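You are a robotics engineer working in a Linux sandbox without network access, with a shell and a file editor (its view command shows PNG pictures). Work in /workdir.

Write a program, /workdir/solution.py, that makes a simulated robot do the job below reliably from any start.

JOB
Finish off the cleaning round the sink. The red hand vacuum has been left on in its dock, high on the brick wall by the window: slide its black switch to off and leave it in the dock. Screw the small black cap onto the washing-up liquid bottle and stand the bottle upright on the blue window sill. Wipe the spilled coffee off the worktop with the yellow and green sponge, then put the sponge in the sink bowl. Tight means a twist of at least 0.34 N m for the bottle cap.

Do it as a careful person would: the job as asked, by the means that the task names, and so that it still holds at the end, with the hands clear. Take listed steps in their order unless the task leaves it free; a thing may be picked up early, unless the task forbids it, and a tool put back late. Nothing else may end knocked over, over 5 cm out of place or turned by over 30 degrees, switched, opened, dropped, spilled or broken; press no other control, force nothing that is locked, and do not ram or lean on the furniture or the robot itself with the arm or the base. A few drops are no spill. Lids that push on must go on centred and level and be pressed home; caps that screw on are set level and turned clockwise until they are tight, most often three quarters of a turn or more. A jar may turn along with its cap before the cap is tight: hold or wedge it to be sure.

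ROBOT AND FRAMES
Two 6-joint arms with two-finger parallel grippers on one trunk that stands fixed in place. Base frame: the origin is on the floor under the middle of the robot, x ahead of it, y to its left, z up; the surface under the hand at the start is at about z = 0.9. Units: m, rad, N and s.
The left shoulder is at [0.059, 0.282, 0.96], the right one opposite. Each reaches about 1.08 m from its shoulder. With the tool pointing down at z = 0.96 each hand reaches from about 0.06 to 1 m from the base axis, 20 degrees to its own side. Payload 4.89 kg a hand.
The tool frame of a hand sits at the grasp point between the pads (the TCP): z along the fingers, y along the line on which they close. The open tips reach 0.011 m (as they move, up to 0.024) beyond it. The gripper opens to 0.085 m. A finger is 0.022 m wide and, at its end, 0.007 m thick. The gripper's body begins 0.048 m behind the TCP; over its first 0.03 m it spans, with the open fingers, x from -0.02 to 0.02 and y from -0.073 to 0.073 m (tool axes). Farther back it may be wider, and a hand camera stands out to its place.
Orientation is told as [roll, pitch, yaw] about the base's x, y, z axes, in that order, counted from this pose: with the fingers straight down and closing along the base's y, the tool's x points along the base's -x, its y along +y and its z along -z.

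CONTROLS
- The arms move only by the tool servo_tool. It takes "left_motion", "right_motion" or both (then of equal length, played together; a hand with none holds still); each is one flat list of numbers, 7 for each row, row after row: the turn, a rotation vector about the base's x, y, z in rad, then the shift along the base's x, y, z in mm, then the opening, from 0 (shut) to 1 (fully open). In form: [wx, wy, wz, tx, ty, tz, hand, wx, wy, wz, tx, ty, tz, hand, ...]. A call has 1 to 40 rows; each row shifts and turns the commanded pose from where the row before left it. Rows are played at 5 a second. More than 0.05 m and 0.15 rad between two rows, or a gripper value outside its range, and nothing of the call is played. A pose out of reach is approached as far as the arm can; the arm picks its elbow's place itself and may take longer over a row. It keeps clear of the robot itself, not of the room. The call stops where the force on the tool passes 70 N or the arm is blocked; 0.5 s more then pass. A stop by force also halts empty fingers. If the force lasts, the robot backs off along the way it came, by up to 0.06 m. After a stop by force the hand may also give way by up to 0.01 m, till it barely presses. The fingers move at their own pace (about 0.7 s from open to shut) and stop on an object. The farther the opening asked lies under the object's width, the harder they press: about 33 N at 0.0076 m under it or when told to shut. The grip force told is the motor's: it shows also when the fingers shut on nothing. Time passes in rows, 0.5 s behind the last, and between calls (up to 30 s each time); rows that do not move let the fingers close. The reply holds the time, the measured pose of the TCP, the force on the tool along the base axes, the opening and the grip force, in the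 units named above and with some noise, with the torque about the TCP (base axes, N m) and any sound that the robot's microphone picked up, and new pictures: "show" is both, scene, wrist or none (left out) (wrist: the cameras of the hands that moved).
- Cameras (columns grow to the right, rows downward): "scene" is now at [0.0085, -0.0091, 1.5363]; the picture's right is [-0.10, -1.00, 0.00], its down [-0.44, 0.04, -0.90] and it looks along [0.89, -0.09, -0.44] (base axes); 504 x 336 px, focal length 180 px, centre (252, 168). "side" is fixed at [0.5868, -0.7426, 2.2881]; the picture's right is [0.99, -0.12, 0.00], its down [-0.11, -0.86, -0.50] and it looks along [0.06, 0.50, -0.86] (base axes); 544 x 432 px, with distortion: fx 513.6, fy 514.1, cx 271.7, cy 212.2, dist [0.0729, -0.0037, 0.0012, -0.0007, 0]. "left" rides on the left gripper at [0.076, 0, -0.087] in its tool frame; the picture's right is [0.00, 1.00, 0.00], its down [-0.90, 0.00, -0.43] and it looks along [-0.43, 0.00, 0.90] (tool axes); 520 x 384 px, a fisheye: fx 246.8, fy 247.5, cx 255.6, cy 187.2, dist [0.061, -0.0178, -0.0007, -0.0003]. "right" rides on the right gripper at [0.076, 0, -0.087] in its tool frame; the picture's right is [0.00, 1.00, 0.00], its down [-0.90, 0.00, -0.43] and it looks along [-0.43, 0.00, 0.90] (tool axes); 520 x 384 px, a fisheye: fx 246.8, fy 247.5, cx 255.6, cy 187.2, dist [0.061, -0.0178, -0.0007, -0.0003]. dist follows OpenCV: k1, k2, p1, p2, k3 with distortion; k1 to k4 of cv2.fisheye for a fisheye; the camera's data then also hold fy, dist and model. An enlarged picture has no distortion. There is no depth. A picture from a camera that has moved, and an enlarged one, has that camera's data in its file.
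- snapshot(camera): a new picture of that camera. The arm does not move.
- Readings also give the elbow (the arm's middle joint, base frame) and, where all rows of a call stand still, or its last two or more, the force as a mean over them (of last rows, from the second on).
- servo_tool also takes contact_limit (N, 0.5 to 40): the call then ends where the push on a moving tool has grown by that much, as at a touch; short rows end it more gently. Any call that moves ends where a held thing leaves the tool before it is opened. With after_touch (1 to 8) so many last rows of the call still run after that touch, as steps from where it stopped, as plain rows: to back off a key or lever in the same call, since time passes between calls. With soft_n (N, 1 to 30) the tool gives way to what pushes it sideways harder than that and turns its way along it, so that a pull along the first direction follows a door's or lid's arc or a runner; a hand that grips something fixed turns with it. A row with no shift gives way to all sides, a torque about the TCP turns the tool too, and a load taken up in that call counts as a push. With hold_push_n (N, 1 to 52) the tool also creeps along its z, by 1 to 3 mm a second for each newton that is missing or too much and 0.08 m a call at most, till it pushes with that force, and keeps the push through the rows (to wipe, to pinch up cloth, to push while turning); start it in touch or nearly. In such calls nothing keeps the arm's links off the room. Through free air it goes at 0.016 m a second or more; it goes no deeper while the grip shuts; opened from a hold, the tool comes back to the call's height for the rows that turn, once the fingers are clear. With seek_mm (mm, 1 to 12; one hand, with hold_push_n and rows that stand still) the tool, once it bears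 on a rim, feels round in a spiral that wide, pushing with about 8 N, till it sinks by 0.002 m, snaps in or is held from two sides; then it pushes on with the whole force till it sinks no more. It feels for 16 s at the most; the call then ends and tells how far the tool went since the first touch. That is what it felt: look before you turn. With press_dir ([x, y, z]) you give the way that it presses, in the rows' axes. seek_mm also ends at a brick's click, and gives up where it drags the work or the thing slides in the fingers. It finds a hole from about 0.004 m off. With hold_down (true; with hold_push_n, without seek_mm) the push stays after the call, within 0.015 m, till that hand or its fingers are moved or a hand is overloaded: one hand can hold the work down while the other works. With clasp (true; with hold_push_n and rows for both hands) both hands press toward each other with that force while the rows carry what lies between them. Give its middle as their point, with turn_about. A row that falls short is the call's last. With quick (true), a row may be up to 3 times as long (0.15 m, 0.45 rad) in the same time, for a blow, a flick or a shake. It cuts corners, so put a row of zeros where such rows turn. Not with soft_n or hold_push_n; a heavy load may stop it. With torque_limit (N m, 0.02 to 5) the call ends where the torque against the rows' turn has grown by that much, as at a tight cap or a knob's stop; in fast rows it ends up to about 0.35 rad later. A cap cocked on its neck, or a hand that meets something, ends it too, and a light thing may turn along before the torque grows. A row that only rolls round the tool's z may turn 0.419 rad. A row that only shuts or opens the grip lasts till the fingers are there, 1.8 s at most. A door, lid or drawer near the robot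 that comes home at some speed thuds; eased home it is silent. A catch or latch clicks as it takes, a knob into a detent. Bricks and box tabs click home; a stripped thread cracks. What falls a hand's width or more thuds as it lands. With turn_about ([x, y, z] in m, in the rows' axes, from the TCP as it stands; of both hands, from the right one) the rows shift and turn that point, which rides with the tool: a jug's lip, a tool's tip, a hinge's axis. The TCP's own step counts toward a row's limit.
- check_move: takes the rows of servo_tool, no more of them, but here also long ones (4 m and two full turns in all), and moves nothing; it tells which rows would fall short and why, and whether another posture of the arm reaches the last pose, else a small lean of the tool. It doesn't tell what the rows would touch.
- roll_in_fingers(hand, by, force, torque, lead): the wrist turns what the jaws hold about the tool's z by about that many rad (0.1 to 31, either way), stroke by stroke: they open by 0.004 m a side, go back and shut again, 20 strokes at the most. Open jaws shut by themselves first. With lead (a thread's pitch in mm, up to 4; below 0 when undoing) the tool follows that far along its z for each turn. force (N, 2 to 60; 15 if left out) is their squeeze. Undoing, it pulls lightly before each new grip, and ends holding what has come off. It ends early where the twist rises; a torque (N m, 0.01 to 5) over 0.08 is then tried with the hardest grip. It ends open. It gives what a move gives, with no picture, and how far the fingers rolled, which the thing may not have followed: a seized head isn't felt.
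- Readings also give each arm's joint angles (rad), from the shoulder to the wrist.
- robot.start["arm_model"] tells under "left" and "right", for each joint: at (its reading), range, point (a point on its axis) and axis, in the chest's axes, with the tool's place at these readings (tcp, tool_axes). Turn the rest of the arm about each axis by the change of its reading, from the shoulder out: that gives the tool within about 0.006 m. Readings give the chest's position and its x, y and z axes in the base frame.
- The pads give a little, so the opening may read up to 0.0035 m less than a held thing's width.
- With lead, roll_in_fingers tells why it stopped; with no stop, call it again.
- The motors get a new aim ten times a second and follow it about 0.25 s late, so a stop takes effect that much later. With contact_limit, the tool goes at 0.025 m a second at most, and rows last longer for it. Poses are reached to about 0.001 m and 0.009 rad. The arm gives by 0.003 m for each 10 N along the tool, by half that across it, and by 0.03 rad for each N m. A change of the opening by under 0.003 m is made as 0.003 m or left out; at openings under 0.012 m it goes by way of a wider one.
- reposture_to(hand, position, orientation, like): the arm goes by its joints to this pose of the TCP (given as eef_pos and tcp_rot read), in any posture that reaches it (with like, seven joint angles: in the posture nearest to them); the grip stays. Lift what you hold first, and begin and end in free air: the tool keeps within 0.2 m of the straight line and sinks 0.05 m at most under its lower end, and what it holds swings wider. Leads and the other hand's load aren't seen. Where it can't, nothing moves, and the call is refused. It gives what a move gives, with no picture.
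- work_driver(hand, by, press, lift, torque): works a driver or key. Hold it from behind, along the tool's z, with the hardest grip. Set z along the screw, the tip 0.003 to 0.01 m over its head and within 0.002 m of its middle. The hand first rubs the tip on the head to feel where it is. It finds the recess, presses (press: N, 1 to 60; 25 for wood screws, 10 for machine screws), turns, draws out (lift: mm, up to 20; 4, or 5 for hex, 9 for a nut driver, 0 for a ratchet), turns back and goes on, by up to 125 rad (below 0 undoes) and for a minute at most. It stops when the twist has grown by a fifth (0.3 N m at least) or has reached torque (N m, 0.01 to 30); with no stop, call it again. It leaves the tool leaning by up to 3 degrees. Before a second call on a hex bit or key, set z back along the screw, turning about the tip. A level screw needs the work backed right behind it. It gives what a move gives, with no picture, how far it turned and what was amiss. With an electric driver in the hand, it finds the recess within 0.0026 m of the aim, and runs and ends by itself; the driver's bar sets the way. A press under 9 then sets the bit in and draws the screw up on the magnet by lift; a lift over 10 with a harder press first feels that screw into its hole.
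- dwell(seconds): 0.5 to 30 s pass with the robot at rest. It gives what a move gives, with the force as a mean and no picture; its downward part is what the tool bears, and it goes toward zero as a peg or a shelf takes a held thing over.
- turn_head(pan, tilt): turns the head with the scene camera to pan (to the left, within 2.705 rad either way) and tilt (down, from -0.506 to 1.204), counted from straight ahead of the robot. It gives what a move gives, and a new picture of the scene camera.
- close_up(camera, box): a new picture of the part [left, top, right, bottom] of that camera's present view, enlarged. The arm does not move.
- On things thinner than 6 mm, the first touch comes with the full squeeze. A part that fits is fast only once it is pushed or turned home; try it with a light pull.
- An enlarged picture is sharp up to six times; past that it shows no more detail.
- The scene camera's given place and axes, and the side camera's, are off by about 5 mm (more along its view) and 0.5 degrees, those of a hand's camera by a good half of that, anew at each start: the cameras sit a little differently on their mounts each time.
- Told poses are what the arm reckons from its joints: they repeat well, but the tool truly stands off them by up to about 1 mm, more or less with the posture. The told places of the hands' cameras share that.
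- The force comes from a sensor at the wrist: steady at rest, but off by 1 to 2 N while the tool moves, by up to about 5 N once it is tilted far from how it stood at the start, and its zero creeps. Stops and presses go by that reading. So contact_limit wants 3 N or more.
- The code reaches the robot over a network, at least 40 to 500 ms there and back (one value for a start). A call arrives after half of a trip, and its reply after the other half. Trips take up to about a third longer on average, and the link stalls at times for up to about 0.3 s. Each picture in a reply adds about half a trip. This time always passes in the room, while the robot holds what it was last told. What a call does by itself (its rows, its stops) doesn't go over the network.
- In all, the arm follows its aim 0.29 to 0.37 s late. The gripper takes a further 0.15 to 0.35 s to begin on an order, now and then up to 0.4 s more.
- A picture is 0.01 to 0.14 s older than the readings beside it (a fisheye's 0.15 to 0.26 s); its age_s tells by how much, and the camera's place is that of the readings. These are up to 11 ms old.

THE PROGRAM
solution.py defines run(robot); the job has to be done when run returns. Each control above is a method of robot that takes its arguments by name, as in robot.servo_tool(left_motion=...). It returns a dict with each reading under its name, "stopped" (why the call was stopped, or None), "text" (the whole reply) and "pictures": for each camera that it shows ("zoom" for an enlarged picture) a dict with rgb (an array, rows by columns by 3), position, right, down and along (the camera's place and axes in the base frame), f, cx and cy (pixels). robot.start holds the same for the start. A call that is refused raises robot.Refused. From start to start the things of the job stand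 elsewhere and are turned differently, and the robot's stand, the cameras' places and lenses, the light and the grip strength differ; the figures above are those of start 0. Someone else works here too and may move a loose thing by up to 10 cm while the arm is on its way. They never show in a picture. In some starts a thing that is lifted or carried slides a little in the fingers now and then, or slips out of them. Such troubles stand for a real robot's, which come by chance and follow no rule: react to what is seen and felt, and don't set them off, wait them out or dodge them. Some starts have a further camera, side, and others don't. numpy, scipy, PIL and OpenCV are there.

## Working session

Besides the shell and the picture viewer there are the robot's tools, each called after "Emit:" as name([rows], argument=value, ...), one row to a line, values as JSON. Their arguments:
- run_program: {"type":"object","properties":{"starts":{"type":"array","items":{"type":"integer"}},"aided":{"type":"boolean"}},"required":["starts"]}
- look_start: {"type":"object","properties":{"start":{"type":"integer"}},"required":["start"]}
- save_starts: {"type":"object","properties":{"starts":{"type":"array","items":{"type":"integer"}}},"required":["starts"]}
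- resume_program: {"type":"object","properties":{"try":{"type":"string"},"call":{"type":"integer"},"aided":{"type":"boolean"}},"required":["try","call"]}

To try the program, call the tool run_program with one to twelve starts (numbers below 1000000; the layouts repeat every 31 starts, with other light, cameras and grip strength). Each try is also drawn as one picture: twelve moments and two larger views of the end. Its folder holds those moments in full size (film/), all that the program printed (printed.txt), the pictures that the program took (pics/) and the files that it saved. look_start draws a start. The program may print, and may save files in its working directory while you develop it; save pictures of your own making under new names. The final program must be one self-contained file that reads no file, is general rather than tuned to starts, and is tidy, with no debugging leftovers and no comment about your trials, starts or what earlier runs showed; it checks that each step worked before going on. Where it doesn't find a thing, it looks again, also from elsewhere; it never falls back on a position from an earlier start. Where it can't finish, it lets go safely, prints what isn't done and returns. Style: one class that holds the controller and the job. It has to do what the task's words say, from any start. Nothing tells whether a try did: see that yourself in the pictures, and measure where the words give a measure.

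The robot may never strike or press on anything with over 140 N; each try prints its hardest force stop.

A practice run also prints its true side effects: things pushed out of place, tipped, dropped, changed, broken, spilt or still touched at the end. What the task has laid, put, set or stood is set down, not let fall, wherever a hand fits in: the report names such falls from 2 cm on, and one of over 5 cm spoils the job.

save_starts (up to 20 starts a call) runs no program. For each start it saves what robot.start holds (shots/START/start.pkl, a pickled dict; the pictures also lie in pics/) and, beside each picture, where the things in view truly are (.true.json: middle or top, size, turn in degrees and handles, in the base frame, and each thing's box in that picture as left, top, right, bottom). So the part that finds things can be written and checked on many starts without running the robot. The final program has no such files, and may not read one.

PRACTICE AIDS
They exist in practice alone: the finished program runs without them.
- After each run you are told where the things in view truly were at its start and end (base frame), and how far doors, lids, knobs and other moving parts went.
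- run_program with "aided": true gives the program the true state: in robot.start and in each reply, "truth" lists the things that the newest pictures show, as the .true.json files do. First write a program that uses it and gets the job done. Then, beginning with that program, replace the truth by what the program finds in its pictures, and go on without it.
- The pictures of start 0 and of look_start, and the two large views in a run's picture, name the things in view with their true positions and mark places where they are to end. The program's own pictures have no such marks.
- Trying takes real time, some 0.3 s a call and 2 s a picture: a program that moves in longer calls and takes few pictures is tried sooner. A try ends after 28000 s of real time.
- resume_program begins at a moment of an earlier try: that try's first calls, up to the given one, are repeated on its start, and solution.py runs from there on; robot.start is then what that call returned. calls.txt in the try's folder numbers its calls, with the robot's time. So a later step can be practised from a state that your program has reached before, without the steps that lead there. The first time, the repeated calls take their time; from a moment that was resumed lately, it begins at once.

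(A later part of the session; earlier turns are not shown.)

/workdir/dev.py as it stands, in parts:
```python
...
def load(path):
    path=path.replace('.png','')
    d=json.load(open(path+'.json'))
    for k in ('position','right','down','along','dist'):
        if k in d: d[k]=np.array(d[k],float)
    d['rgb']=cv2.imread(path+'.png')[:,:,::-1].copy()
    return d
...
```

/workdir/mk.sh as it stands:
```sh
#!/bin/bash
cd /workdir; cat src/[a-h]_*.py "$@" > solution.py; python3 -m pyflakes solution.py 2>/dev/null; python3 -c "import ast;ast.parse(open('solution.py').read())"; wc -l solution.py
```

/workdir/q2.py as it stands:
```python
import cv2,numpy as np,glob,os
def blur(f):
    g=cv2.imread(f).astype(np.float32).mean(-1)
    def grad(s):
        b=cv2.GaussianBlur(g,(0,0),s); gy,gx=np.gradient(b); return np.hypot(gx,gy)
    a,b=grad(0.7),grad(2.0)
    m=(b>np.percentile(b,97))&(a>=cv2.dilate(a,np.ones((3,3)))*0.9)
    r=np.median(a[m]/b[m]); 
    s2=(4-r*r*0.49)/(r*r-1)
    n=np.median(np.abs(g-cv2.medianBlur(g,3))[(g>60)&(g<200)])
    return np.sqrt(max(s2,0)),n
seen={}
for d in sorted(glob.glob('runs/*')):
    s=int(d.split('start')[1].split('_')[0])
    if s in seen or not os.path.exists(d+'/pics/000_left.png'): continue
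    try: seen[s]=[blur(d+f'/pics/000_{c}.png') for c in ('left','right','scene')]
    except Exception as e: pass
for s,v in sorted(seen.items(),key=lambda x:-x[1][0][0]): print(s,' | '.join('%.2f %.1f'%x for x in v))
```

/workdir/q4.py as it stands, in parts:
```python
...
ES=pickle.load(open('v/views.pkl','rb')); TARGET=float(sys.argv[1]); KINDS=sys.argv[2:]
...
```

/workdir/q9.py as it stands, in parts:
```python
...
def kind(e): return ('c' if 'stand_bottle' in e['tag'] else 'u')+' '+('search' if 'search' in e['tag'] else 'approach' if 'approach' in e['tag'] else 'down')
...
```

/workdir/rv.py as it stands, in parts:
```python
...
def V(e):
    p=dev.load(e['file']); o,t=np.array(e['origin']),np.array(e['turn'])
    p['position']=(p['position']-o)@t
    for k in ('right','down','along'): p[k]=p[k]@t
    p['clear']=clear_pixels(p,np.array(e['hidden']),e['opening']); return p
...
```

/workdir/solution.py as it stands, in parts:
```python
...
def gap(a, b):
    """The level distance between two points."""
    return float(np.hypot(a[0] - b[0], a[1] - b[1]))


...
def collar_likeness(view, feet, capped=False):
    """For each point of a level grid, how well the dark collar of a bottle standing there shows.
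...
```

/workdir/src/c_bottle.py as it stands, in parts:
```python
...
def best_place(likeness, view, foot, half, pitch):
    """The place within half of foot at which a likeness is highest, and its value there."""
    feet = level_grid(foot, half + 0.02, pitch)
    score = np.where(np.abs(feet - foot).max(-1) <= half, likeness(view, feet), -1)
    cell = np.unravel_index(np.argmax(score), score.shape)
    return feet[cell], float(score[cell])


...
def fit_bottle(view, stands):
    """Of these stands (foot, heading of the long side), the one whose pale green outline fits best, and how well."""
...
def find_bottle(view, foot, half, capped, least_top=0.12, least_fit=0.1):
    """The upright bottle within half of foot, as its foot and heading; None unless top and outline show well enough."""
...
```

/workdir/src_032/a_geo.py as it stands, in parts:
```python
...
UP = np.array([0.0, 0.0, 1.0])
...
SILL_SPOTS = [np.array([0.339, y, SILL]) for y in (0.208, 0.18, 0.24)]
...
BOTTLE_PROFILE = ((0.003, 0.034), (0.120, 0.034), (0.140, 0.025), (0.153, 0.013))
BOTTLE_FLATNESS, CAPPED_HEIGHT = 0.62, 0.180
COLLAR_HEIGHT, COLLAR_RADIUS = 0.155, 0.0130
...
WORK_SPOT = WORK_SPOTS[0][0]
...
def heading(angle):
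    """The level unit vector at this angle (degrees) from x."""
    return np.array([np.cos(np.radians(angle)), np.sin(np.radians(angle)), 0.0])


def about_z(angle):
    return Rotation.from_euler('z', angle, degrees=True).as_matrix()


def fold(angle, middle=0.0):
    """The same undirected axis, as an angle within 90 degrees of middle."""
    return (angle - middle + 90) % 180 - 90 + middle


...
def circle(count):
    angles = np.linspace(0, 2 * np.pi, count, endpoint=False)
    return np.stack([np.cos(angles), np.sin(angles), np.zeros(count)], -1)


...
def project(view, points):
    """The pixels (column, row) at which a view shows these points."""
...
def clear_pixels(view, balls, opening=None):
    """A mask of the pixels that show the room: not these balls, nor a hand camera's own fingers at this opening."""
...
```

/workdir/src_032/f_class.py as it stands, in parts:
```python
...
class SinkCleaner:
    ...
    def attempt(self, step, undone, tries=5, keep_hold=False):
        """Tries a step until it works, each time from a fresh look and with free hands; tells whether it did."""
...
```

View /workdir/runs/033_start28463/film.png

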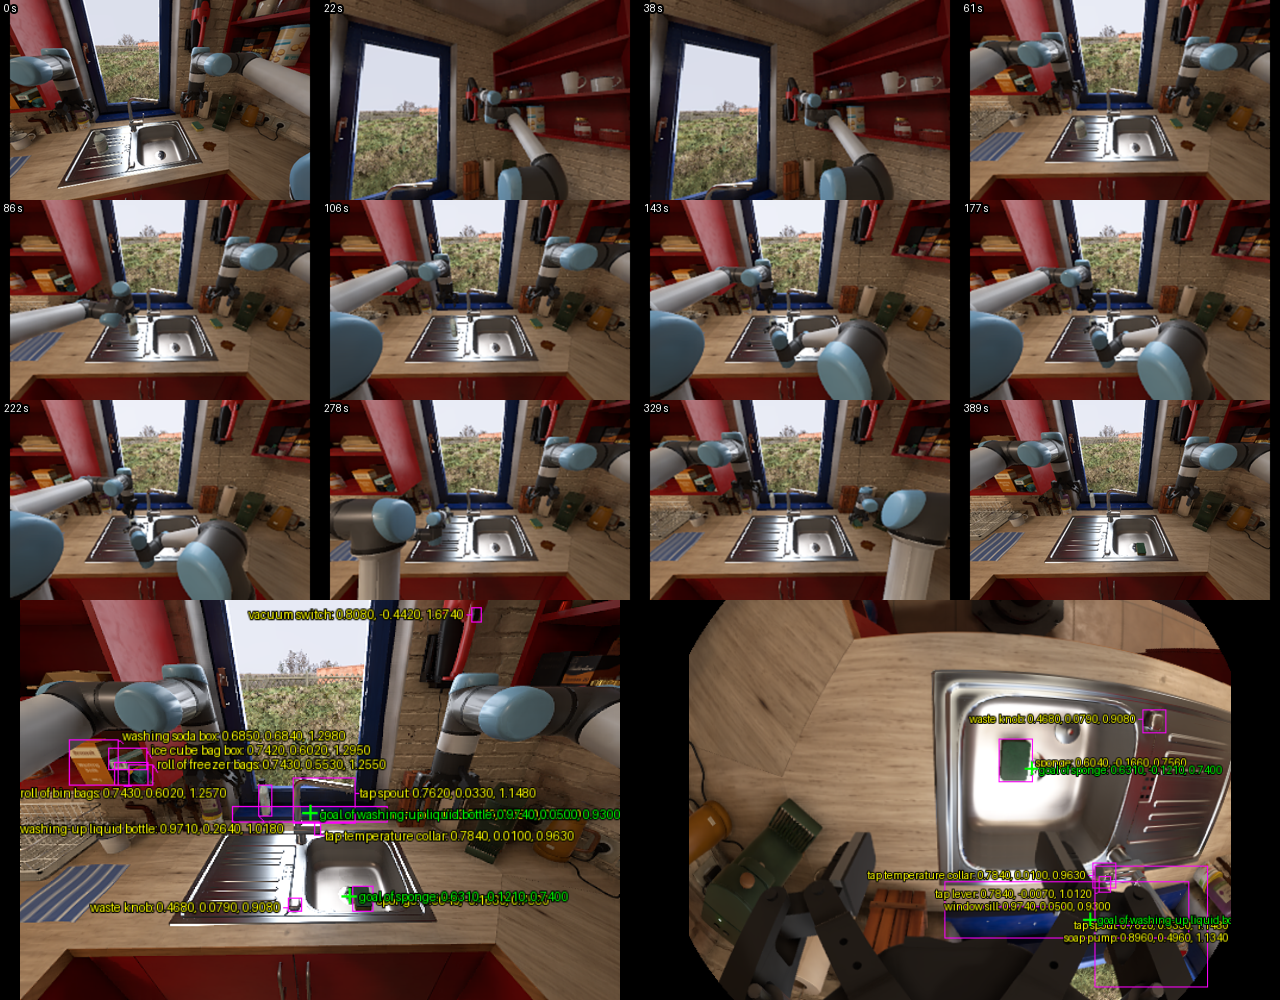

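```bash
cd /workdir && sed -n 100,150p runs/032_start28463/calls.txt | cut -c1-140
```

```text
100 213.3 s servo_tool
101 215.1 s servo_tool
102 216.9 s servo_tool
103 218.7 s servo_tool
104 220.0 s servo_tool
105 222.1 s servo_tool
106 224.1 s servo_tool
107 231.0 s servo_tool
108 233.1 s servo_tool
109 235.4 s servo_tool
110 237.6 s servo_tool
111 242.7 s servo_tool
112 245.0 s servo_tool
113 245.6 s snapshot
114 248.3 s servo_tool
115 248.8 s snapshot
116 252.0 s servo_tool
117 252.5 s snapshot
118 254.4 s servo_tool
119 255.0 s snapshot
120 256.9 s servo_tool
121 259.4 s servo_tool
122 260.7 s servo_tool
123 263.0 s servo_tool
124 263.4 s snapshot
125 266.6 s servo_tool
126 267.0 s snapshot
127 268.9 s servo_tool
128 269.3 s snapshot
129 271.3 s servo_tool
130 273.7 s servo_tool
131 275.0 s servo_tool
132 277.3 s servo_tool
133 277.8 s snapshot
134 281.1 s servo_tool
135 281.5 s snapshot
136 283.4 s servo_tool
137 283.9 s snapshot
138 285.9 s servo_tool
139 288.4 s servo_tool
140 289.7 s servo_tool
141 292.1 s servo_tool
142 292.6 s snapshot
143 295.8 s servo_tool
144 296.2 s snapshot
145 298.2 s servo_tool
146 298.7 s snapshot
147 300.6 s servo_tool
148 303.2 s servo_tool
149 304.5 s servo_tool
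150 306.8 s servo_tool
```

```bash
cd /workdir && cat > dv.py <<'E'
def DEV(me):
    me.origin, me.turn = np.array([0.631, 0.05, 0.0]), np.eye(3)
    me.bottle_left_at = np.array([-0.002, 0.145, 0.897])
    me.attempt(me.stand_bottle_on_sill, 'sill')
E
./mk.sh hook.py dv.py
```

```text
1233 solution.py
```

Emit:
resume_program(try="032_start28463", call=111)

```text
start 28463: the program ran to its end; ended at 346 s after 48 calls; force stops 0; side effects: sponge was laid on the spill, not wiped over it; picture: runs/034_start28463/film.png
truly, at the start (base frame, m): vacuum switch middle [0.809, -0.442, 1.683], slid to 0.009 (shut 0.0, open 0.009); washing-up liquid bottle middle [0.605, 0.272, 0.985], turned -49.0 degrees; window sill top [0.974, 0.05, 0.93], turned -90.0 degrees; sponge middle [0.715, -0.455, 0.916]; sink bowl top [0.631, -0.121, 0.74], turned -90.0 degrees; roll of sandwich bags middle [0.718, 0.518, 1.242], turned -90.0 degrees; bottle cap middle [0.53, 0.34, 0.907], turned -90.0 degrees; roll of freezer bags middle [0.743, 0.553, 1.255], turned -90.0 degrees; tap spout middle [0.762, 0.033, 1.148], turned to 0.0 degrees (shut -15.0, open 95.0); waste knob middle [0.468, 0.079, 0.908], turned to -0.0 degrees (shut 0.0, open 70.0); roll of bin bags middle [0.743, 0.602, 1.257], turned -90.0 degrees; ice cube bag box middle [0.742, 0.602, 1.295], turned 0.0 degrees; washing soda box middle [0.685, 0.684, 1.298], turned -90.0 degrees; tap lever middle [0.784, -0.007, 1.012], turned to 0.0 degrees (shut 0.0, open 30.0); soap pump middle [0.896, 0.496, 1.134], slid to -0.0 (shut 0.0, open 0.013)
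truly, at the end (base frame, m): vacuum switch middle [0.808, -0.442, 1.674], slid to 0.0 (shut 0.0, open 0.009); washing-up liquid bottle middle [0.974, 0.259, 1.018], turned 6.0 degrees; window sill top [0.974, 0.05, 0.93], turned -90.0 degrees; sponge middle [0.715, -0.455, 0.916]; sink bowl top [0.631, -0.121, 0.74], turned -90.0 degrees; roll of sandwich bags middle [0.718, 0.518, 1.242], turned -90.0 degrees; tap spout middle [0.762, 0.033, 1.148], turned to 0.0 degrees (shut -15.0, open 95.0); roll of freezer bags middle [0.743, 0.553, 1.255], turned -90.0 degrees; roll of bin bags middle [0.743, 0.602, 1.257], turned -90.0 degrees; ice cube bag box middle [0.742, 0.602, 1.295], turned 0.0 degrees; waste knob middle [0.468, 0.079, 0.908], turned to -0.0 degrees (shut 0.0, open 70.0); tap lever middle [0.784, -0.007, 1.012], turned to 0.0 degrees (shut 0.0, open 30.0); soap pump middle [0.896, 0.496, 1.134], slid to -0.0 (shut 0.0, open 0.013); tap temperature collar middle [0.784, 0.01, 0.963], turned to -0.0 degrees (shut -30.0, open 45.0); bottle cap middle [0.974, 0.259, 1.1], turned 81.0 degrees; washing soda box middle [0.685, 0.684, 1.298], turned -90.0 degrees
truly, parts that move: vacuum switch slides from 0 (shut) to 9 (open) mm: 9 at the start, 0 to 9 on the way, 0 at the end; tap spout turns from -15 (shut) to 95 (open) degrees: 0 at the start, 0 to 0 on the way, 0 at the end; waste knob turns from 0 (shut) to 70 (open) degrees: -0 at the start, -0 to -0 on the way, -0 at the end; tap lever turns from 0 (shut) to 30 (open) degrees: 0 at the start, 0 to 0 on the way, 0 at the end; soap pump slides from 0 (shut) to 13 (open) mm: -0 at the start, -0 to -0 on the way, -0 at the end; tap temperature collar turns from -30 (shut) to 45 (open) degrees: -0 at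 the start, -0 to -0 on the way, -0 at the end; right stop valve turns from 0 (shut) to 360 (open) degrees: 360 at the start, 360 to 360 on the way, 360 at the end; left stop valve turns from 0 (shut) to 360 (open) degrees: 360 at the start, 360 to 360 on the way, 360 at the end
#48 t=346 END
```

```bash
cd /workdir && cut -c1-200 runs/034_start28463/log.txt | head -70
```

```text
#1 t=245 stand_bottle_on_sill/free_spot_on_sill l [-0.0001, 0.2198, 1.2306] [0.0, 30.0] F [-1.2, 0.2, 0.6] T [-0.01, -0.16, -0.08] w 0.0852 g 0.1
#2 t=245     blue_share 1.0 true None 0.0s
#3 t=248 stand_bottle_on_sill/take_capped_bottle/look_down_on_bottle l [-0.0021, 0.1449, 1.1563] [0.0, 0.0] F [-0.1, 0.4, 0.3] T [-0.01, -0.03, -0.01] w 0.0852 g 0.0
#4 t=248     find_bottle [[-0.001, 0.145, 0.897], 50] true None 0.2s
#5 t=252 stand_bottle_on_sill/take_capped_bottle/shift_bottle/approach l [-0.0126, 0.1435, 1.1683] [10.0, 30.0] F [-0.3, 0.1, 0.6] T [-0.01, -0.05, -0.08] w 0.0592 g 0.0
#6 t=252     find_bottle [[-0.002, 0.146, 0.897], 55] true None 0.2s
#7 t=255 stand_bottle_on_sill/take_capped_bottle/shift_bottle/approach l [-0.0129, 0.1437, 1.1183] [10.0, 30.0] F [-0.6, -0.4, 0.4] T [0.03, -0.09, -0.05] w 0.0592 g 0.0
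#8 t=255     find_bottle [[-0.001, 0.146, 0.897], 55] true None 0.2s
#9 t=258 stand_bottle_on_sill/take_capped_bottle/shift_bottle/approach/ease l [-0.0121, 0.1439, 1.0773] [10.0, 30.0] F [-0.2, -0.4, 0.5] T [0.04, -0.02, -0.04] w 0.0592 g 0.1
#9 t=258     way_round [[-0.01, 0.138, 0.897]] true None 0.0s
#10 t=260 stand_bottle_on_sill/take_capped_bottle/shift_bottle/force l [-0.0121, 0.1439, 1.0772] [10.0, 30.0] F [-0.18, -0.27, 0.54] T [0.0, -0.02, -0.06] w 0.0592 g 0.1
#11 t=262 stand_bottle_on_sill/take_capped_bottle/shift_bottle/grip l [-0.0122, 0.1438, 1.0773] [10.0, 30.0] F [-0.2, -0.5, 0.7] T [0.01, -0.03, -0.05] w 0.0288 g 28.0
#12 t=264 stand_bottle_on_sill/take_capped_bottle/shift_bottle/lift_bottle l [-0.0119, 0.144, 1.0856] [10.0, 30.0] F [-0.2, -0.1, -1.9] T [0.01, -0.06, -0.08] w 0.0288 g 27.6
#13 t=265 stand_bottle_on_sill/take_capped_bottle/shift_bottle/lift_bottle/force l [-0.0116, 0.1442, 1.0862] [10.0, 30.0] F [-0.52, -0.2, -1.86] T [0.01, -0.08, -0.08] w 0.0288 g 28.1
#14 t=267 stand_bottle_on_sill/take_capped_bottle/shift_bottle l [-0.0215, 0.1354, 1.0872] [10.0, 30.0] F [0.1, -0.4, -1.7] T [0.06, 0.01, -0.05] w 0.0288 g 27.9
#15 t=270 stand_bottle_on_sill/take_capped_bottle/shift_bottle l [-0.0189, 0.1454, 1.0875] [-40.0, 30.0] F [-1.5, -0.5, -1.1] T [0.1, -0.17, 0.05] w 0.0288 g 28.2
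#16 t=272 stand_bottle_on_sill/take_capped_bottle/shift_bottle/set_bottle_down/force l [-0.0189, 0.1453, 1.0875] [-40.0, 30.0] F [-1.38, -0.45, -1.13] T [0.11, -0.16, 0.05] w 0.0288 g 27.7
#17 t=274 stand_bottle_on_sill/take_capped_bottle/shift_bottle/set_bottle_down/touch_down l [-0.019, 0.1455, 1.0773] [-40.0, 30.0] F [-1.8, -0.6, 0.8] T [0.08, -0.16, 0.04] w 0.0288 g 27.7 stopped in 
#18 t=276 stand_bottle_on_sill/take_capped_bottle/shift_bottle/set_bottle_down/force l [-0.019, 0.1456, 1.0773] [-40.0, 30.0] F [-1.77, -0.64, 0.71] T [0.06, -0.16, 0.04] w 0.0288 g 27.4
#19 t=278 stand_bottle_on_sill/take_capped_bottle/shift_bottle/grip l [-0.019, 0.1455, 1.0773] [-40.0, 30.0] F [-1.3, -0.4, 0.7] T [0.11, -0.15, 0.04] w 0.0596 g 0.1
#20 t=280 stand_bottle_on_sill/take_capped_bottle/shift_bottle l [-0.0191, 0.1455, 1.1474] [-40.0, 30.0] F [-1.3, 0.5, 0.2] T [-0.05, -0.19, -0.04] w 0.0596 g 0.0
#21 t=284 stand_bottle_on_sill/take_capped_bottle/look_down_on_bottle l [-0.0103, 0.138, 1.1573] [-0.0, 0.0] F [-0.4, 0.0, -0.4] T [0.0, -0.07, -0.01] w 0.0596 g 0.1
#22 t=284     find_bottle [[-0.014, 0.141, 0.897], 160] true None 0.2s
#23 t=289 stand_bottle_on_sill/take_capped_bottle l [-0.1324, 0.1837, 1.1231] [-20.0, 60.0] F [-1.7, -0.9, 0.8] T [0.1, -0.13, 0.08] w 0.0596 g 0.0
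#24 t=291 stand_bottle_on_sill/take_capped_bottle l [-0.0942, 0.1707, 0.9824] [-20.0, 60.0] F [-2.1, -0.1, 0.3] T [0.0, -0.22, 0.03] w 0.0596 g 0.0
#25 t=291     bottle_stands_at True true None 0.0s
#26 t=296 stand_bottle_on_sill/take_capped_bottle/ease l [-0.0196, 0.1442, 0.9827] [-20.0, 60.0] F [-2.3, 0.2, 0.6] T [-0.01, -0.2, -0.01] w 0.0596 g 0.0
#27 t=298 stand_bottle_on_sill/take_capped_bottle/force l [-0.0196, 0.1442, 0.9828] [-20.0, 60.0] F [-2.33, 0.08, 0.66] T [0.01, -0.18, 0.01] w 0.0596 g 0.1
#28 t=300 stand_bottle_on_sill/take_capped_bottle/grip l [-0.0198, 0.1441, 0.9831] [-20.0, 60.0] F [-2.3, 0.4, 0.6] T [-0.02, -0.19, -0.03] w 0.0416 g 28.3
#29 t=302 stand_bottle_on_sill/lift_bottle l [-0.0191, 0.1441, 0.9959] [-20.0, 60.0] F [-1.4, 0.2, -1.9] T [-0.02, -0.17, -0.06] w 0.0416 g 27.9
#30 t=304 stand_bottle_on_sill/lift_bottle/force l [-0.0192, 0.1441, 0.9957] [-20.0, 60.0] F [-1.54, 0.2, -2.02] T [-0.05, -0.22, -0.08] w 0.0416 g 27.8
#31 t=307 stand_bottle_on_sill/carry_to_sill l [0.1331, 0.2079, 0.9962] [-0.0, 60.0] F [-0.9, -0.7, -0.9] T [0.01, -0.02, -0.03] w 0.0416 g 27.9
#32 t=308 stand_bottle_on_sill/carry_to_sill/set_bottle_down/force l [0.1332, 0.208, 0.9957] [-0.0, 60.0] F [-1.13, -0.45, -0.81] T [0.0, -0.01, -0.06] w 0.0416 g 28.4
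#33 t=311 stand_bottle_on_sill/carry_to_sill/set_bottle_down/touch_down l [0.1331, 0.2082, 0.9831] [-0.0, 60.0] F [-1.2, -0.6, 1.2] T [0.01, -0.04, -0.03] w 0.0416 g 28.0 stopped in row 9 (left hand):
#34 t=313 stand_bottle_on_sill/carry_to_sill/set_bottle_down/force l [0.1331, 0.2082, 0.9831] [-0.0, 60.0] F [-1.01, -0.48, 1.22] T [0.0, -0.01, -0.03] w 0.0416 g 28.1
#35 t=316 stand_bottle_on_sill/carry_to_sill l [0.2324, 0.2082, 1.038] [-0.0, 60.0] F [-1.2, 0.3, -0.8] T [-0.05, -0.04, -0.14] w 0.0416 g 27.8
#36 t=317 stand_bottle_on_sill/carry_to_sill/force l [0.2324, 0.2082, 1.0382] [-0.0, 60.0] F [-1.42, 0.32, -0.92] T [-0.05, -0.07, -0.15] w 0.0416 g 28.1
#37 t=322 stand_bottle_on_sill/carry_to_sill l [0.334, 0.2083, 1.0385] [0.0, 60.0] F [-1.3, -0.1, -1.5] T [-0.02, -0.11, -0.08] w 0.0416 g 27.7
#38 t=324 stand_bottle_on_sill/carry_to_sill/force l [0.3339, 0.2082, 1.0385] [0.0, 60.0] F [-1.45, -0.14, -1.29] T [-0.02, -0.08, -0.08] w 0.0416 g 28.0
#39 t=326 stand_bottle_on_sill/set_bottle_down/force l [0.3339, 0.2082, 1.0385] [0.0, 60.0] F [-1.48, -0.13, -1.3] T [-0.01, -0.09, -0.07] w 0.0416 g 27.6
#40 t=330 stand_bottle_on_sill/set_bottle_down/touch_down l [0.3338, 0.2083, 1.0157] [0.0, 60.0] F [-0.5, -0.3, 1.1] T [-0.01, -0.09, 0.0] w 0.0416 g 28.1 stopped in row 15 (left hand): the force on t
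#41 t=331 stand_bottle_on_sill/set_bottle_down/force l [0.3338, 0.2083, 1.0157] [0.0, 60.0] F [-0.76, -0.28, 0.87] T [-0.02, -0.08, -0.03] w 0.0416 g 27.9
#42 t=333 stand_bottle_on_sill/grip l [0.3338, 0.2081, 1.0158] [0.0, 60.0] F [-1.1, -0.7, 1.0] T [0.03, -0.04, 0.01] w 0.0852 g 0.1
#43 t=336 stand_bottle_on_sill l [0.2331, 0.2074, 1.0157] [0.0, 60.0] F [-1.6, -0.1, 1.0] T [0.01, -0.08, -0.07] w 0.0852 g 0.1
#44 t=336     blue_share 1.0 true None 0.0s
#44 t=336     bottle_stands_at True true None 0.0s
#44 t=336 OK stand_bottle_on_sill
#45 t=339 withdraw l [0.1432, 0.2067, 1.0156] [0.0, 60.0] F [-1.3, 0.2, 0.5] T [-0.05, -0.11, -0.12] w 0.0852 g 0.1
#46 t=341 withdraw l [0.113, 0.2068, 1.1357] [0.0, 60.0] F [-1.8, -0.6, 0.3] T [0.05, -0.18, -0.04] w 0.0852 g 0.0
#47 t=345 withdraw l [-0.0794, 0.2098, 1.25] [0.0, 5.0] F [-0.2, 0.4, 0.3] T [-0.02, -0.04, -0.02] w 0.0852 g 0.0
#48 t=346 withdraw r [-0.1299, -0.3598, 1.2297] [-0.0, -0.0] F [-0.3, 0.1, 0.7] T [-0.02, -0.03, -0.01] w 0.0852 g 0.1
#48 t=346 END
```

View /workdir/runs/034_start28463/film.png

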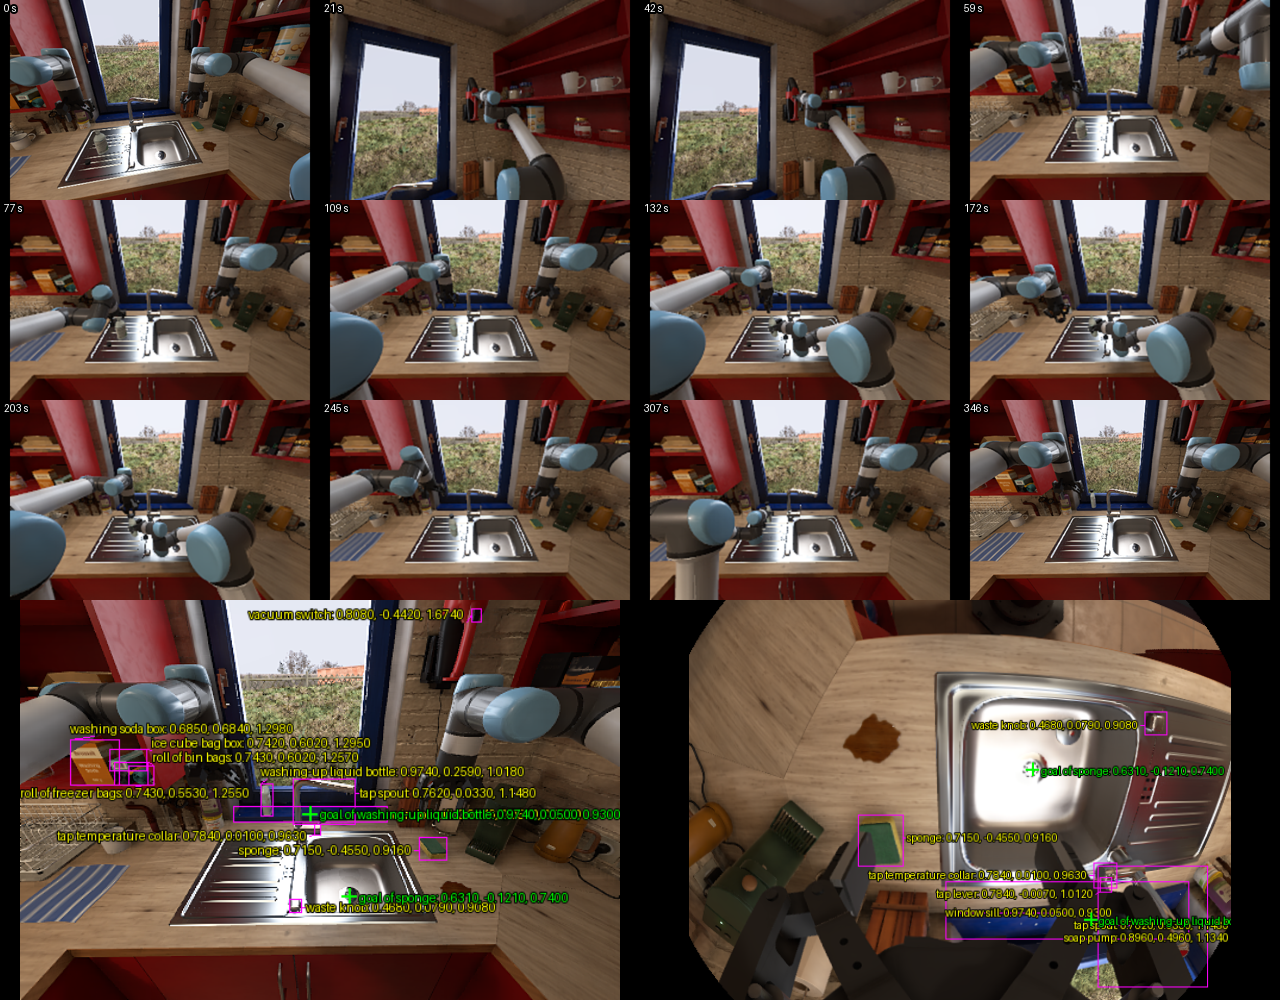

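```bash
cd /workdir && cat > q15.py <<'E'
from q9 import *
cs=[e for e in es if 'stand_bottle' in e['tag'] and kind(e)=='c down']
def g(i):
    e=cs[i]; v=V(e); old=eval(e['res'][0][1]); t=np.array(old[0])
    new=find_bottle(v,t+[0.003,0.004,0],0.05,True)
    tr=e.get('truth',{}).get('washing-up liquid bottle')
    ty=None
    if tr:
        turn=np.array(e['turn']); ty=tr.get('yaw',0)-np.degrees(np.arctan2(turn[1,0],turn[0,0]))
    return old[1],new[1],(new[0]-t)[:2]*1000,ty,e['run'][5:]
with mp.Pool(2) as p: R=p.map(g,range(len(cs)),4)
d=np.array([fold(r[1]-r[0]) for r in R]); print('new-old',np.percentile(d,[0,10,50,90,100]))
print('old',sorted(int(fold(r[0])) for r in R)); print('new',sorted(int(fold(r[1])) for r in R))
print([(int(fold(r[3])),int(fold(r[0])),int(fold(r[1]))) for r in R if r[3] is not None])
E
./mk.sh; python3 q15.py; ls runs/034_start28463/pics | head -30
```

```text
1167 solution.py
new-old [-5.  0.  0.  5.  5.]
old [-10, 0, 5, 10, 10, 10, 10, 10, 15, 15, 20, 20, 20, 20, 20, 20, 20, 20, 20, 20, 20, 20, 20, 20, 20, 25, 25, 25, 25, 25, 25, 25, 25, 25, 25, 25, 25, 25, 30, 30, 30, 30, 30, 30, 30, 30, 30, 35, 35, 35]
new [-10, -5, 0, 10, 10, 10, 10, 15, 15, 15, 20, 20, 20, 20, 20, 20, 20, 20, 20, 20, 20, 25, 25, 25, 25, 25, 25, 25, 25, 30, 30, 30, 30, 30, 30, 30, 30, 30, 30, 30, 30, 30, 30, 30, 30, 35, 35, 35, 35, 35]
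[(15, 20, 20), (26, 35, 35), (16, 25, 20), (24, 30, 35), (16, 20, 20), (22, 25, 30), (15, 20, 25), (25, 30, 30), (-1, 0, -5), (20, 25, 30), (26, 25, 30), (25, 25, 30), (26, 25, 30), (15, 20, 20), (26, 30, 30), (23, 35, 35), (19, 20, 25), (24, 30, 30), (-5, -10, -10), (9, 10, 15), (23, 25, 30), (24, 30, 35), (5, 10, 10), (25, 30, 30), (13, 20, 20), (20, 30, 30), (4, 5, 0), (11, 20, 20)]
144_left.json
144_left.png
146_left.json
146_left.png
148_left.json
148_left.png
150_left.json
150_left.png
166_left.json
166_left.png
170_left.json
170_left.png
191_left.json
191_left.png
```

```bash
cd /workdir && cat > q16.py <<'E'
from q9 import *
cs=[e for e in es if 'stand_bottle' in e['tag'] and kind(e)=='c down' and e.get('truth',{}).get('washing-up liquid bottle')]
def g(i):
    e=cs[i]; v=V(e); old=eval(e['res'][0][1]); t=np.array(old[0])
    new=find_bottle(v,t+[0.003,0.004,0],0.05,True)
    tr=e['truth']['washing-up liquid bottle']; turn=np.array(e['turn'])
    c=(np.array(tr['centre'])-e['origin'])@turn; ty=tr.get('yaw',0)-np.degrees(np.arctan2(turn[1,0],turn[0,0]))
    return [*(t-c)[:2]*1000,fold(old[1]-ty),*(new[0]-c)[:2]*1000,fold(new[1]-ty)]
with mp.Pool(2) as p: R=np.array(p.map(g,range(len(cs)),4))
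print('mean',R.mean(0).round(1)); print('std',R.std(0).round(1)); print('max',np.abs(R).max(0).round(1))
o=np.array([0.631,0.05,0])
p=dev.load('runs/034_start28463/pics/166_left'); p['position']=p['position']-o; p['clear']=clear_pixels(p,[],0.7)
f=find_bottle(p,WORK_SPOT,0.05,True); print(f)
print(best_place(cap_likeness,p,WORK_SPOT+0.16*UP,0.02,0.001))
for dx in (-0.003,-0.002,-0.001,0,0.001):
    print(dx,[fit_bottle(p,[(f[0]+[dx,dy,0],y) for y in range(0,180,5)])[0][1] for dy in (-0.002,-0.001,0,0.001,0.002)])
im=np.ascontiguousarray(p['rgb'][...,::-1]); im=cv2.resize(im,None,fx=4,fy=4,interpolation=cv2.INTER_CUBIC); im2=im.copy()
for yaw,col in ((f[1],(0,0,255)),(0,(0,255,0))):
    oval=circle(24)*[1,BOTTLE_FLATNESS,0]@about_z(yaw).T
    pts=np.vstack([f[0]+oval*h+z*UP for z,h in BOTTLE_PROFILE])
    cv2.polylines(im2,[cv2.convexHull(np.rint(project(p,pts)*4+1.5).astype(np.int32))],True,col,1)
c=(project(p,f[0]+0.1*UP)*4).astype(int)
cv2.imwrite('v/h.png',np.hstack([i[c[1]-250:c[1]+250,c[0]-250:c[0]+250] for i in (im,im2)]))
E
python3 q16.py
```

```text
mean [-2.2 -0.3  4.2 -0.7 -0.6  5.7]
std [2.5 2.1 3.7 2.5 2.  4.2]
max [ 7.5  4.  12.   6.5  4.  12. ]
(array([-0.014,  0.141,  0.897]), 160)
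(array([-0.014,  0.141,  1.057]), 0.5389630794525146)
-0.003 [160, 165, 170, 170, 0]
-0.002 [160, 165, 170, 170, 5]
-0.001 [160, 165, 170, 170, 5]
0 [155, 170, 160, 165, 170]
0.001 [160, 160, 160, 165, 170]
```

View /workdir/v/h.png

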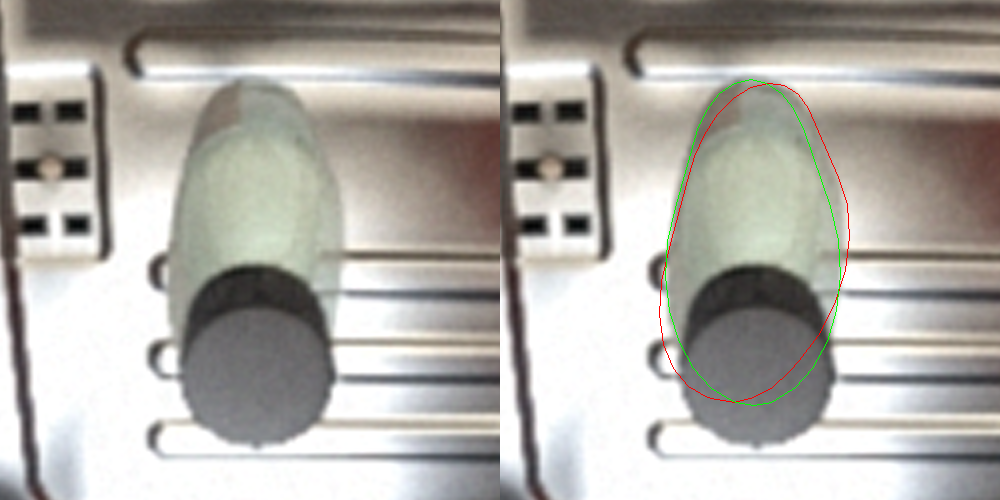

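```bash
cd /workdir && cat q4.py | head -40; cat > q17.py <<'E'
from q9 import *
import solution as S
cs=[e for e in es if e.get('truth',{}).get('washing-up liquid bottle')]
VAR=[(0.62,0.034),(0.66,0.034),(0.70,0.034),(0.74,0.034),(0.66,0.035),(0.70,0.035),(0.66,0.036),(0.70,0.033)]
def g(i):
    e=cs[i]; v=V(e); old=eval(e['res'][0][1]); t=np.array(old[0])
    if 'stand_bottle' in e['tag']:
        t=best_place(lambda v,f:collar_likeness(v,f,True),v,t,0.012,0.001)[0]
    tr=e['truth']['washing-up liquid bottle']; turn=np.array(e['turn'])
    c=(np.array(tr['centre'])-e['origin'])@turn; ty=tr.get('yaw',0)-np.degrees(np.arctan2(turn[1,0],turn[0,0]))
    out=[]
    for fl,h in VAR:
        G=fit_bottle.__globals__; G['BOTTLE_FLATNESS']=fl; G['BOTTLE_PROFILE']=((0.003,h),(0.120,h),(0.140,0.025),(0.153,0.013))
        st,fit=fit_bottle(v,[(t,y) for y in range(0,180,5)]); out.append((fold(st[1]-ty),fit))
    return out,gap(c,t)
with mp.Pool(2) as p: R=p.map(g,range(len(cs)),4)
ok=np.array([r[1]<0.012 for r in R]); A=np.array([r[0] for r in R]); K=np.array([kind(e) for e in cs])
for k in sorted(set(K)):
    m=(K==k)&ok; print(k,m.sum())
    for j,var in enumerate(VAR): print('  ',var,'err',np.percentile(np.abs(A[m,j,0]),[50,90,100]).round(0),'fit',np.percentile(A[m,j,1],[0,10,50]).round(2))
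E
time python3 q17.py
```

```text
"""replays logged views with more blur"""
from rv import *
import pickle,collections,sys,multiprocessing as mp
src=open('q2.py').read().split('seen={}')[0]; exec(src)
cv2.setNumThreads(1)
ES=pickle.load(open('v/views.pkl','rb')); TARGET=float(sys.argv[1]); KINDS=sys.argv[2:]
_b={}
def worse(e):
    v=V(e); cam=e['cam']; k=(e['run'],cam)
    if k not in _b: _b[k]=blur(f"{e['run']}/pics/000_{cam}.png")[0]
    tgt=TARGET if cam!='scene' else TARGET*0.55
    s=np.sqrt(max(tgt**2-_b[k]**2,0))
    if s>0.05:
        rng=np.random.default_rng(e['n'])
        v['rgb']=np.clip(cv2.GaussianBlur(v['rgb'].astype(np.float32),(0,0),s)+rng.normal(0,2.5,v['rgb'].shape[:2])[...,None],0,255).astype(np.uint8)
    return v
def one(e):
    name,r=e['res'][0]; tag=e['tag']
    if r=='None' and name!='find_bottle': return None
    r=eval(r); v=worse(e); capped='stand_bottle' in tag; wide='search' in tag
    key=name+(' capped' if capped and name=='find_bottle' else '')+(' search' if wide else ' '+tag.split('/')[-2].replace('bottle_from_above','look_down_on_bottle'))
    if name=='find_bottle':
        if r is None: return key+' none',e,None,str(find_bottle(v,DRAINBOARD_MIDDLE,0.27,capped))
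        t=np.array(r[0]); f=find_bottle(v,DRAINBOARD_MIDDLE,0.27,capped) if wide else find_bottle(v,t+[0.004,-0.003,0],0.05,capped)
        return key,e,(None if f is None else gap(f[0],t)),(None if f is None else abs(fold(f[1]-r[1])))
    if name=='find_cap':
        t=np.array(r[0]); near=v['position'][2]<1.15
        f=find_cap(v,DRAINBOARD_MIDDLE,0.27,0.48) if wide else find_cap(v,t,0.02,0.22 if near else 0.4)
        return key+' near'*bool(near),e,(None if f is None else gap(f[0],t)),best_place(cap_likeness,v,t,0.006,0.001)[1]
    if name=='best_place':
        t=np.array(r[0]); p,l=best_place(collar_likeness,v,t,0.012,0.00025); return key,e,(gap(p,t) if l>0.18 else None),l
    if name=='find_sponge':
        t=np.array(r[0]); f=find_sponge(v,RIGHT_WORKTOP,0.25) if wide else find_sponge(v,t,0.03)
        return key,e,(None if f is None else gap(f[0],t)),(None if f is None else abs(fold(f[1]-r[1])))
    if name=='find_switch':
        t=np.array(r); f=find_switch(v,DOCK,0.1) if 'enlarge' in tag else find_switch(v,t,0.03)
        return key,e,(None if f is None else np.linalg.norm(f-t)),0
if __name__=='__main__':
    es=[e for e in ES if e['res'][0][0] in KINDS]
    with mp.Pool(2) as p: R=[r for r in p.map(one,es,8) if r]
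c down 28
   (0.62, 0.034) err [ 6. 11. 14.] fit [0.32 0.35 0.41]
   (0.66, 0.034) err [ 4.  6. 10.] fit [0.3  0.35 0.4 ]
   (0.7, 0.034) err [ 2.  7. 10.] fit [0.27 0.34 0.37]
   (0.74, 0.034) err [ 4.  8. 11.] fit [0.24 0.28 0.32]
   (0.66, 0.035) err [ 2.  6. 10.] fit [0.28 0.36 0.39]
   (0.7, 0.035) err [4. 6. 9.] fit [0.25 0.31 0.35]
   (0.66, 0.036) err [4. 6. 9.] fit [0.27 0.33 0.38]
   (0.7, 0.033) err [ 4.  5. 11.] fit [0.29 0.33 0.39]
c search 28
   (0.62, 0.034) err [4. 7. 9.] fit [0.33 0.37 0.5 ]
   (0.66, 0.034) err [1. 5. 9.] fit [0.33 0.37 0.5 ]
   (0.7, 0.034) err [1. 5. 6.] fit [0.31 0.37 0.49]
   (0.74, 0.034) err [ 4.  9. 10.] fit [0.29 0.36 0.46]
   (0.66, 0.035) err [2. 5. 6.] fit [0.31 0.38 0.49]
   (0.7, 0.035) err [ 5.  9. 10.] fit [0.3  0.38 0.47]
   (0.66, 0.036) err [ 5.  9. 10.] fit [0.3  0.38 0.49]
   (0.7, 0.033) err [4. 5. 9.] fit [0.32 0.36 0.49]
u approach 64
   (0.62, 0.034) err [ 4. 11. 17.] fit [0.33 0.43 0.58]
   (0.66, 0.034) err [ 4.  9. 17.] fit [0.31 0.45 0.58]
   (0.7, 0.034) err [ 2.  9. 17.] fit [0.28 0.43 0.57]
   (0.74, 0.034) err [ 4. 13. 64.] fit [0.31 0.39 0.56]
   (0.66, 0.035) err [ 3.  9. 17.] fit [0.31 0.44 0.58]
   (0.7, 0.035) err [ 4.  9. 17.] fit [0.27 0.41 0.57]
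   (0.66, 0.036) err [ 5.  9. 17.] fit [0.3  0.44 0.57]
   (0.7, 0.033) err [ 5. 12. 17.] fit [0.28 0.44 0.57]
u down 58
   (0.62, 0.034) err [ 5. 10. 16.] fit [0.33 0.45 0.51]
   (0.66, 0.034) err [ 4. 10. 16.] fit [0.38 0.46 0.51]
   (0.7, 0.034) err [ 3.  8. 12.] fit [0.36 0.43 0.49]
   (0.74, 0.034) err [ 4. 11. 17.] fit [0.32 0.38 0.43]
   (0.66, 0.035) err [ 4.  9. 12.] fit [0.38 0.45 0.51]
   (0.7, 0.035) err [ 4.  8. 17.] fit [0.35 0.41 0.47]
   (0.66, 0.036) err [ 4.  8. 11.] fit [0.37 0.45 0.5 ]
   (0.7, 0.033) err [ 4.  8. 11.] fit [0.37 0.44 0.5 ]
u search 32
   (0.62, 0.034) err [ 3.  8. 11.] fit [0.34 0.48 0.61]
   (0.66, 0.034) err [ 4.  8. 11.] fit [0.34 0.48 0.6 ]
   (0.7, 0.034) err [ 4. 11. 12.] fit [0.35 0.47 0.58]
   (0.74, 0.034) err [ 4. 11. 16.] fit [0.34 0.45 0.56]
   (0.66, 0.035) err [ 4. 11. 12.] fit [0.34 0.47 0.59]
   (0.7, 0.035) err [ 6. 11. 16.] fit [0.35 0.45 0.57]
   (0.66, 0.036) err [ 6. 11. 13.] fit [0.35 0.47 0.57]
   (0.7, 0.033) err [ 4. 11. 13.] fit [0.34 0.48 0.59]
real	0m19.328s
user	0m36.399s
sys	0m0.840s
```

```bash
cd /workdir && sed -i 's/^BOTTLE_FLATNESS, CAPPED_HEIGHT = 0.62, 0.180/BOTTLE_FLATNESS, CAPPED_HEIGHT = 0.66, 0.180/' src/a_geo.py && ./mk.sh && cat > q18.py <<'E'
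from q9 import *
items=[]; last={}
for e in ES:
    name,r=e['res'][0]
    if name=='find_bottle' and r!='None': last[e['run']]=eval(r)
    if any(n=='bottle_stands_at' for n,_ in e['res']):
        if 'take_capped' in e['tag']: items.append(('before',e,np.array(last[e['run']][0]),last[e['run']][1]))
        else: items.append(('sill',e,SILL_SPOTS[0],0.0))
def g(i):
    k,e,foot,yaw=items[i]; v=V(e); out=[]
    for fl in (0.62,0.66):
        fit_bottle.__globals__['BOTTLE_FLATNESS']=fl
        for off in (0,0.05):
            a=heading(yaw+90); out.append(fit_bottle(v,[(foot+(s+off)*a,yaw) for s in np.linspace(-0.008,0.008,9)])[1])
    return out
with mp.Pool(2) as p: R=np.array(p.map(g,range(len(items)),4))
K=np.array([i[0] for i in items])
for k in set(K):
    m=K==k; print(k,m.sum(),'true .62',np.percentile(R[m,0],[0,10,50]).round(2),'true .66',np.percentile(R[m,2],[0,10,50]).round(2),'beside .62',R[m,1].max().round(2),'.66',R[m,3].max().round(2))
E
python3 q18.py; python3 q14.py; cat q10.py | head -30
```

```text
1167 solution.py
sill 94 true .62 [-0.12  0.06  0.64] true .66 [-0.14  0.06  0.62] beside .62 0.35 .66 0.35
before 6 true .62 [0.48 0.48 0.55] true .66 [0.47 0.48 0.54] beside .62 0.13 .66 0.11
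c approach 10 top [0.5  0.51 0.53] off [1.3 0.6] [2. 1.] hits [10 10 10 10] false []
c down 50 top [0.4  0.42 0.48] off [ 1.7 -0. ] [3. 1.] hits [50 50 50 50] false []
c search 44 top [0.48 0.49 0.52] off [ 2.9 -1.1] [5. 3.] hits [44 44] false []
from q9 import *
loc=[e for e in es if 'search' not in e['tag']]
def g(e):
    r=eval(e['res'][0][1]); v=V(e); t=np.array(r[0]); c='stand_bottle' in e['tag']; seed=e['n']+int(e['run'].split('start')[1]); rng=np.random.default_rng(seed)
    half=0.03 if 'approach' in e['tag'] else 0.05
    hit=[(lambda f: f is not None and gap(f[0],t)<0.004)(find_bottle(dist(v,m,seed),t+[0.003,0.004,0],half,c)) for m in ('none','bright','cast')]
    a=rng.integers(4)*90; away=t+heading(a)*(half+0.035)+heading(a+90)*rng.uniform(-0.03,0.03)
    f=find_bottle(v,away,half,c)
    return hit,(None if f is None else (e['run'][5:],e['n'],kind(e),round(gap(f[0],t),3),round(gap(f[0],away),3)))
def h(e):
    prev=[x for x in ES if x['run']==e['run'] and x['n']<e['n'] and x['res'][0][0]=='find_bottle' and x['res'][0][1]!='None'][-1]
    t,yaw=eval(prev['res'][0][1]); t=np.array(t); v=V(e); seed=e['n']+int(e['run'].split('start')[1])
    def fit(v,t): return fit_bottle(v,[(t+k*heading(yaw+90),yaw) for k in np.linspace(-0.008,0.008,9)])[1]
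    return [fit(dist(v,m,seed),t) for m in ('none','bright','cast')]+[max(fit(v,t+s*d*heading(yaw+90)) for s in (-1,1)) for d in (0.02,0.03,0.05)]+[max(fit(v,t+s*0.06*heading(yaw)) for s in (-1,1))]
with mp.Pool(2) as p:
    R=p.map(g,loc,8); print(len(R),'hits',np.sum([r[0] for r in R],0),'false',[r[1] for r in R if r[1]])
    S=np.array(p.map(h,[e for e in ES if e['res'][0][0]=='bottle_stands_at' and V(e)['position'][0]<0.05]))
    print(len(S)); print(np.percentile(S,[0,10,50,90,100],axis=0).round(2))
```

```bash
cd /workdir && sed -i "s/if 'take_capped' in e\['tag'\]: items/if V(e)['position'][0]<0.05: items/" q18.py && python3 q18.py; time python3 q10.py; head -30 q8.py
```

```text
before 50 true .62 [0.4  0.45 0.57] true .66 [0.35 0.44 0.55] beside .62 0.2 .66 0.2
sill 50 true .62 [0.52 0.65 0.73] true .66 [0.58 0.64 0.72] beside .62 0.09 .66 0.1
260 hits [260 260 259] false []
50
[[ 0.35  0.37  0.35  0.02 -0.02  0.01  0.24]
 [ 0.44  0.46  0.39  0.1   0.04  0.03  0.28]
 [ 0.55  0.53  0.54  0.19  0.12  0.07  0.37]
 [ 0.69  0.68  0.68  0.3   0.19  0.11  0.56]
 [ 0.73  0.75  0.74  0.37  0.32  0.2   0.65]]
"""replays logged views with more blur"""
from rv import *
import pickle,collections,sys,multiprocessing as mp
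src=open('q2.py').read().split('seen={}')[0]; exec(src)
cv2.setNumThreads(1)
ES=pickle.load(open('v/views.pkl','rb')); TARGET=float(sys.argv[1]); KINDS=sys.argv[2:]
_b={}
def worse(e):
    v=V(e); cam=e['cam']; k=(e['run'],cam)
    if k not in _b: _b[k]=blur(f"{e['run']}/pics/000_{cam}.png")[0]
    tgt=TARGET if cam!='scene' else TARGET*0.55
    s=np.sqrt(max(tgt**2-_b[k]**2,0))
    if s>0.05:
        rng=np.random.default_rng(e['n'])
        v['rgb']=np.clip(cv2.GaussianBlur(v['rgb'].astype(np.float32),(0,0),s)+rng.normal(0,2.5,v['rgb'].shape[:2])[...,None],0,255).astype(np.uint8)
    rng=np.random.default_rng(e["n"]+len(e["run"])*1000+int(e["run"].split("start")[1])); g=rng.choice([0.7,1.3])*np.exp(rng.choice([-0.05,0.05],3)); v["rgb"]=np.clip(v["rgb"]*g+rng.normal(0,4,v["rgb"].shape[:2])[...,None]+rng.normal(0,2,v["rgb"].shape),0,255).astype(np.uint8)
    return v
def one(e):
    name,r=e['res'][0]; tag=e['tag']
    if r=='None' and name!='find_bottle': return None
    r=eval(r); v=worse(e); capped='stand_bottle' in tag; wide='search' in tag
    key=name+(' capped' if capped and name=='find_bottle' else '')+(' search' if wide else ' '+tag.split('/')[-2].replace('bottle_from_above','look_down_on_bottle'))
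    if name=='find_bottle':
        if r is None: return key+' none',e,None,str(find_bottle(v,DRAINBOARD_MIDDLE,0.27,capped))
        t=np.array(r[0]); f=find_bottle(v,DRAINBOARD_MIDDLE,DRAINBOARD_AROUND,capped,0.0) if wide else find_bottle(v,t+[0.004,-0.003,0],0.05,capped)
        return key,e,(None if f is None else gap(f[0],t)),(None if f is None else abs(fold(f[1]-r[1])))
    if name=='find_cap':
        t=np.array(r[0]); near=v['position'][2]<1.15
        f=find_cap(v,DRAINBOARD_MIDDLE,DRAINBOARD_AROUND,0.44) if wide else find_cap(v,t,0.02,0.22 if near else 0.4)
        return key+' near'*bool(near),e,(None if f is None else gap(f[0],t)),best_place(cap_likeness,v,t,0.006,0.001)[1]
real	1m54.553s
user	3m39.257s
sys	0m1.349s
```

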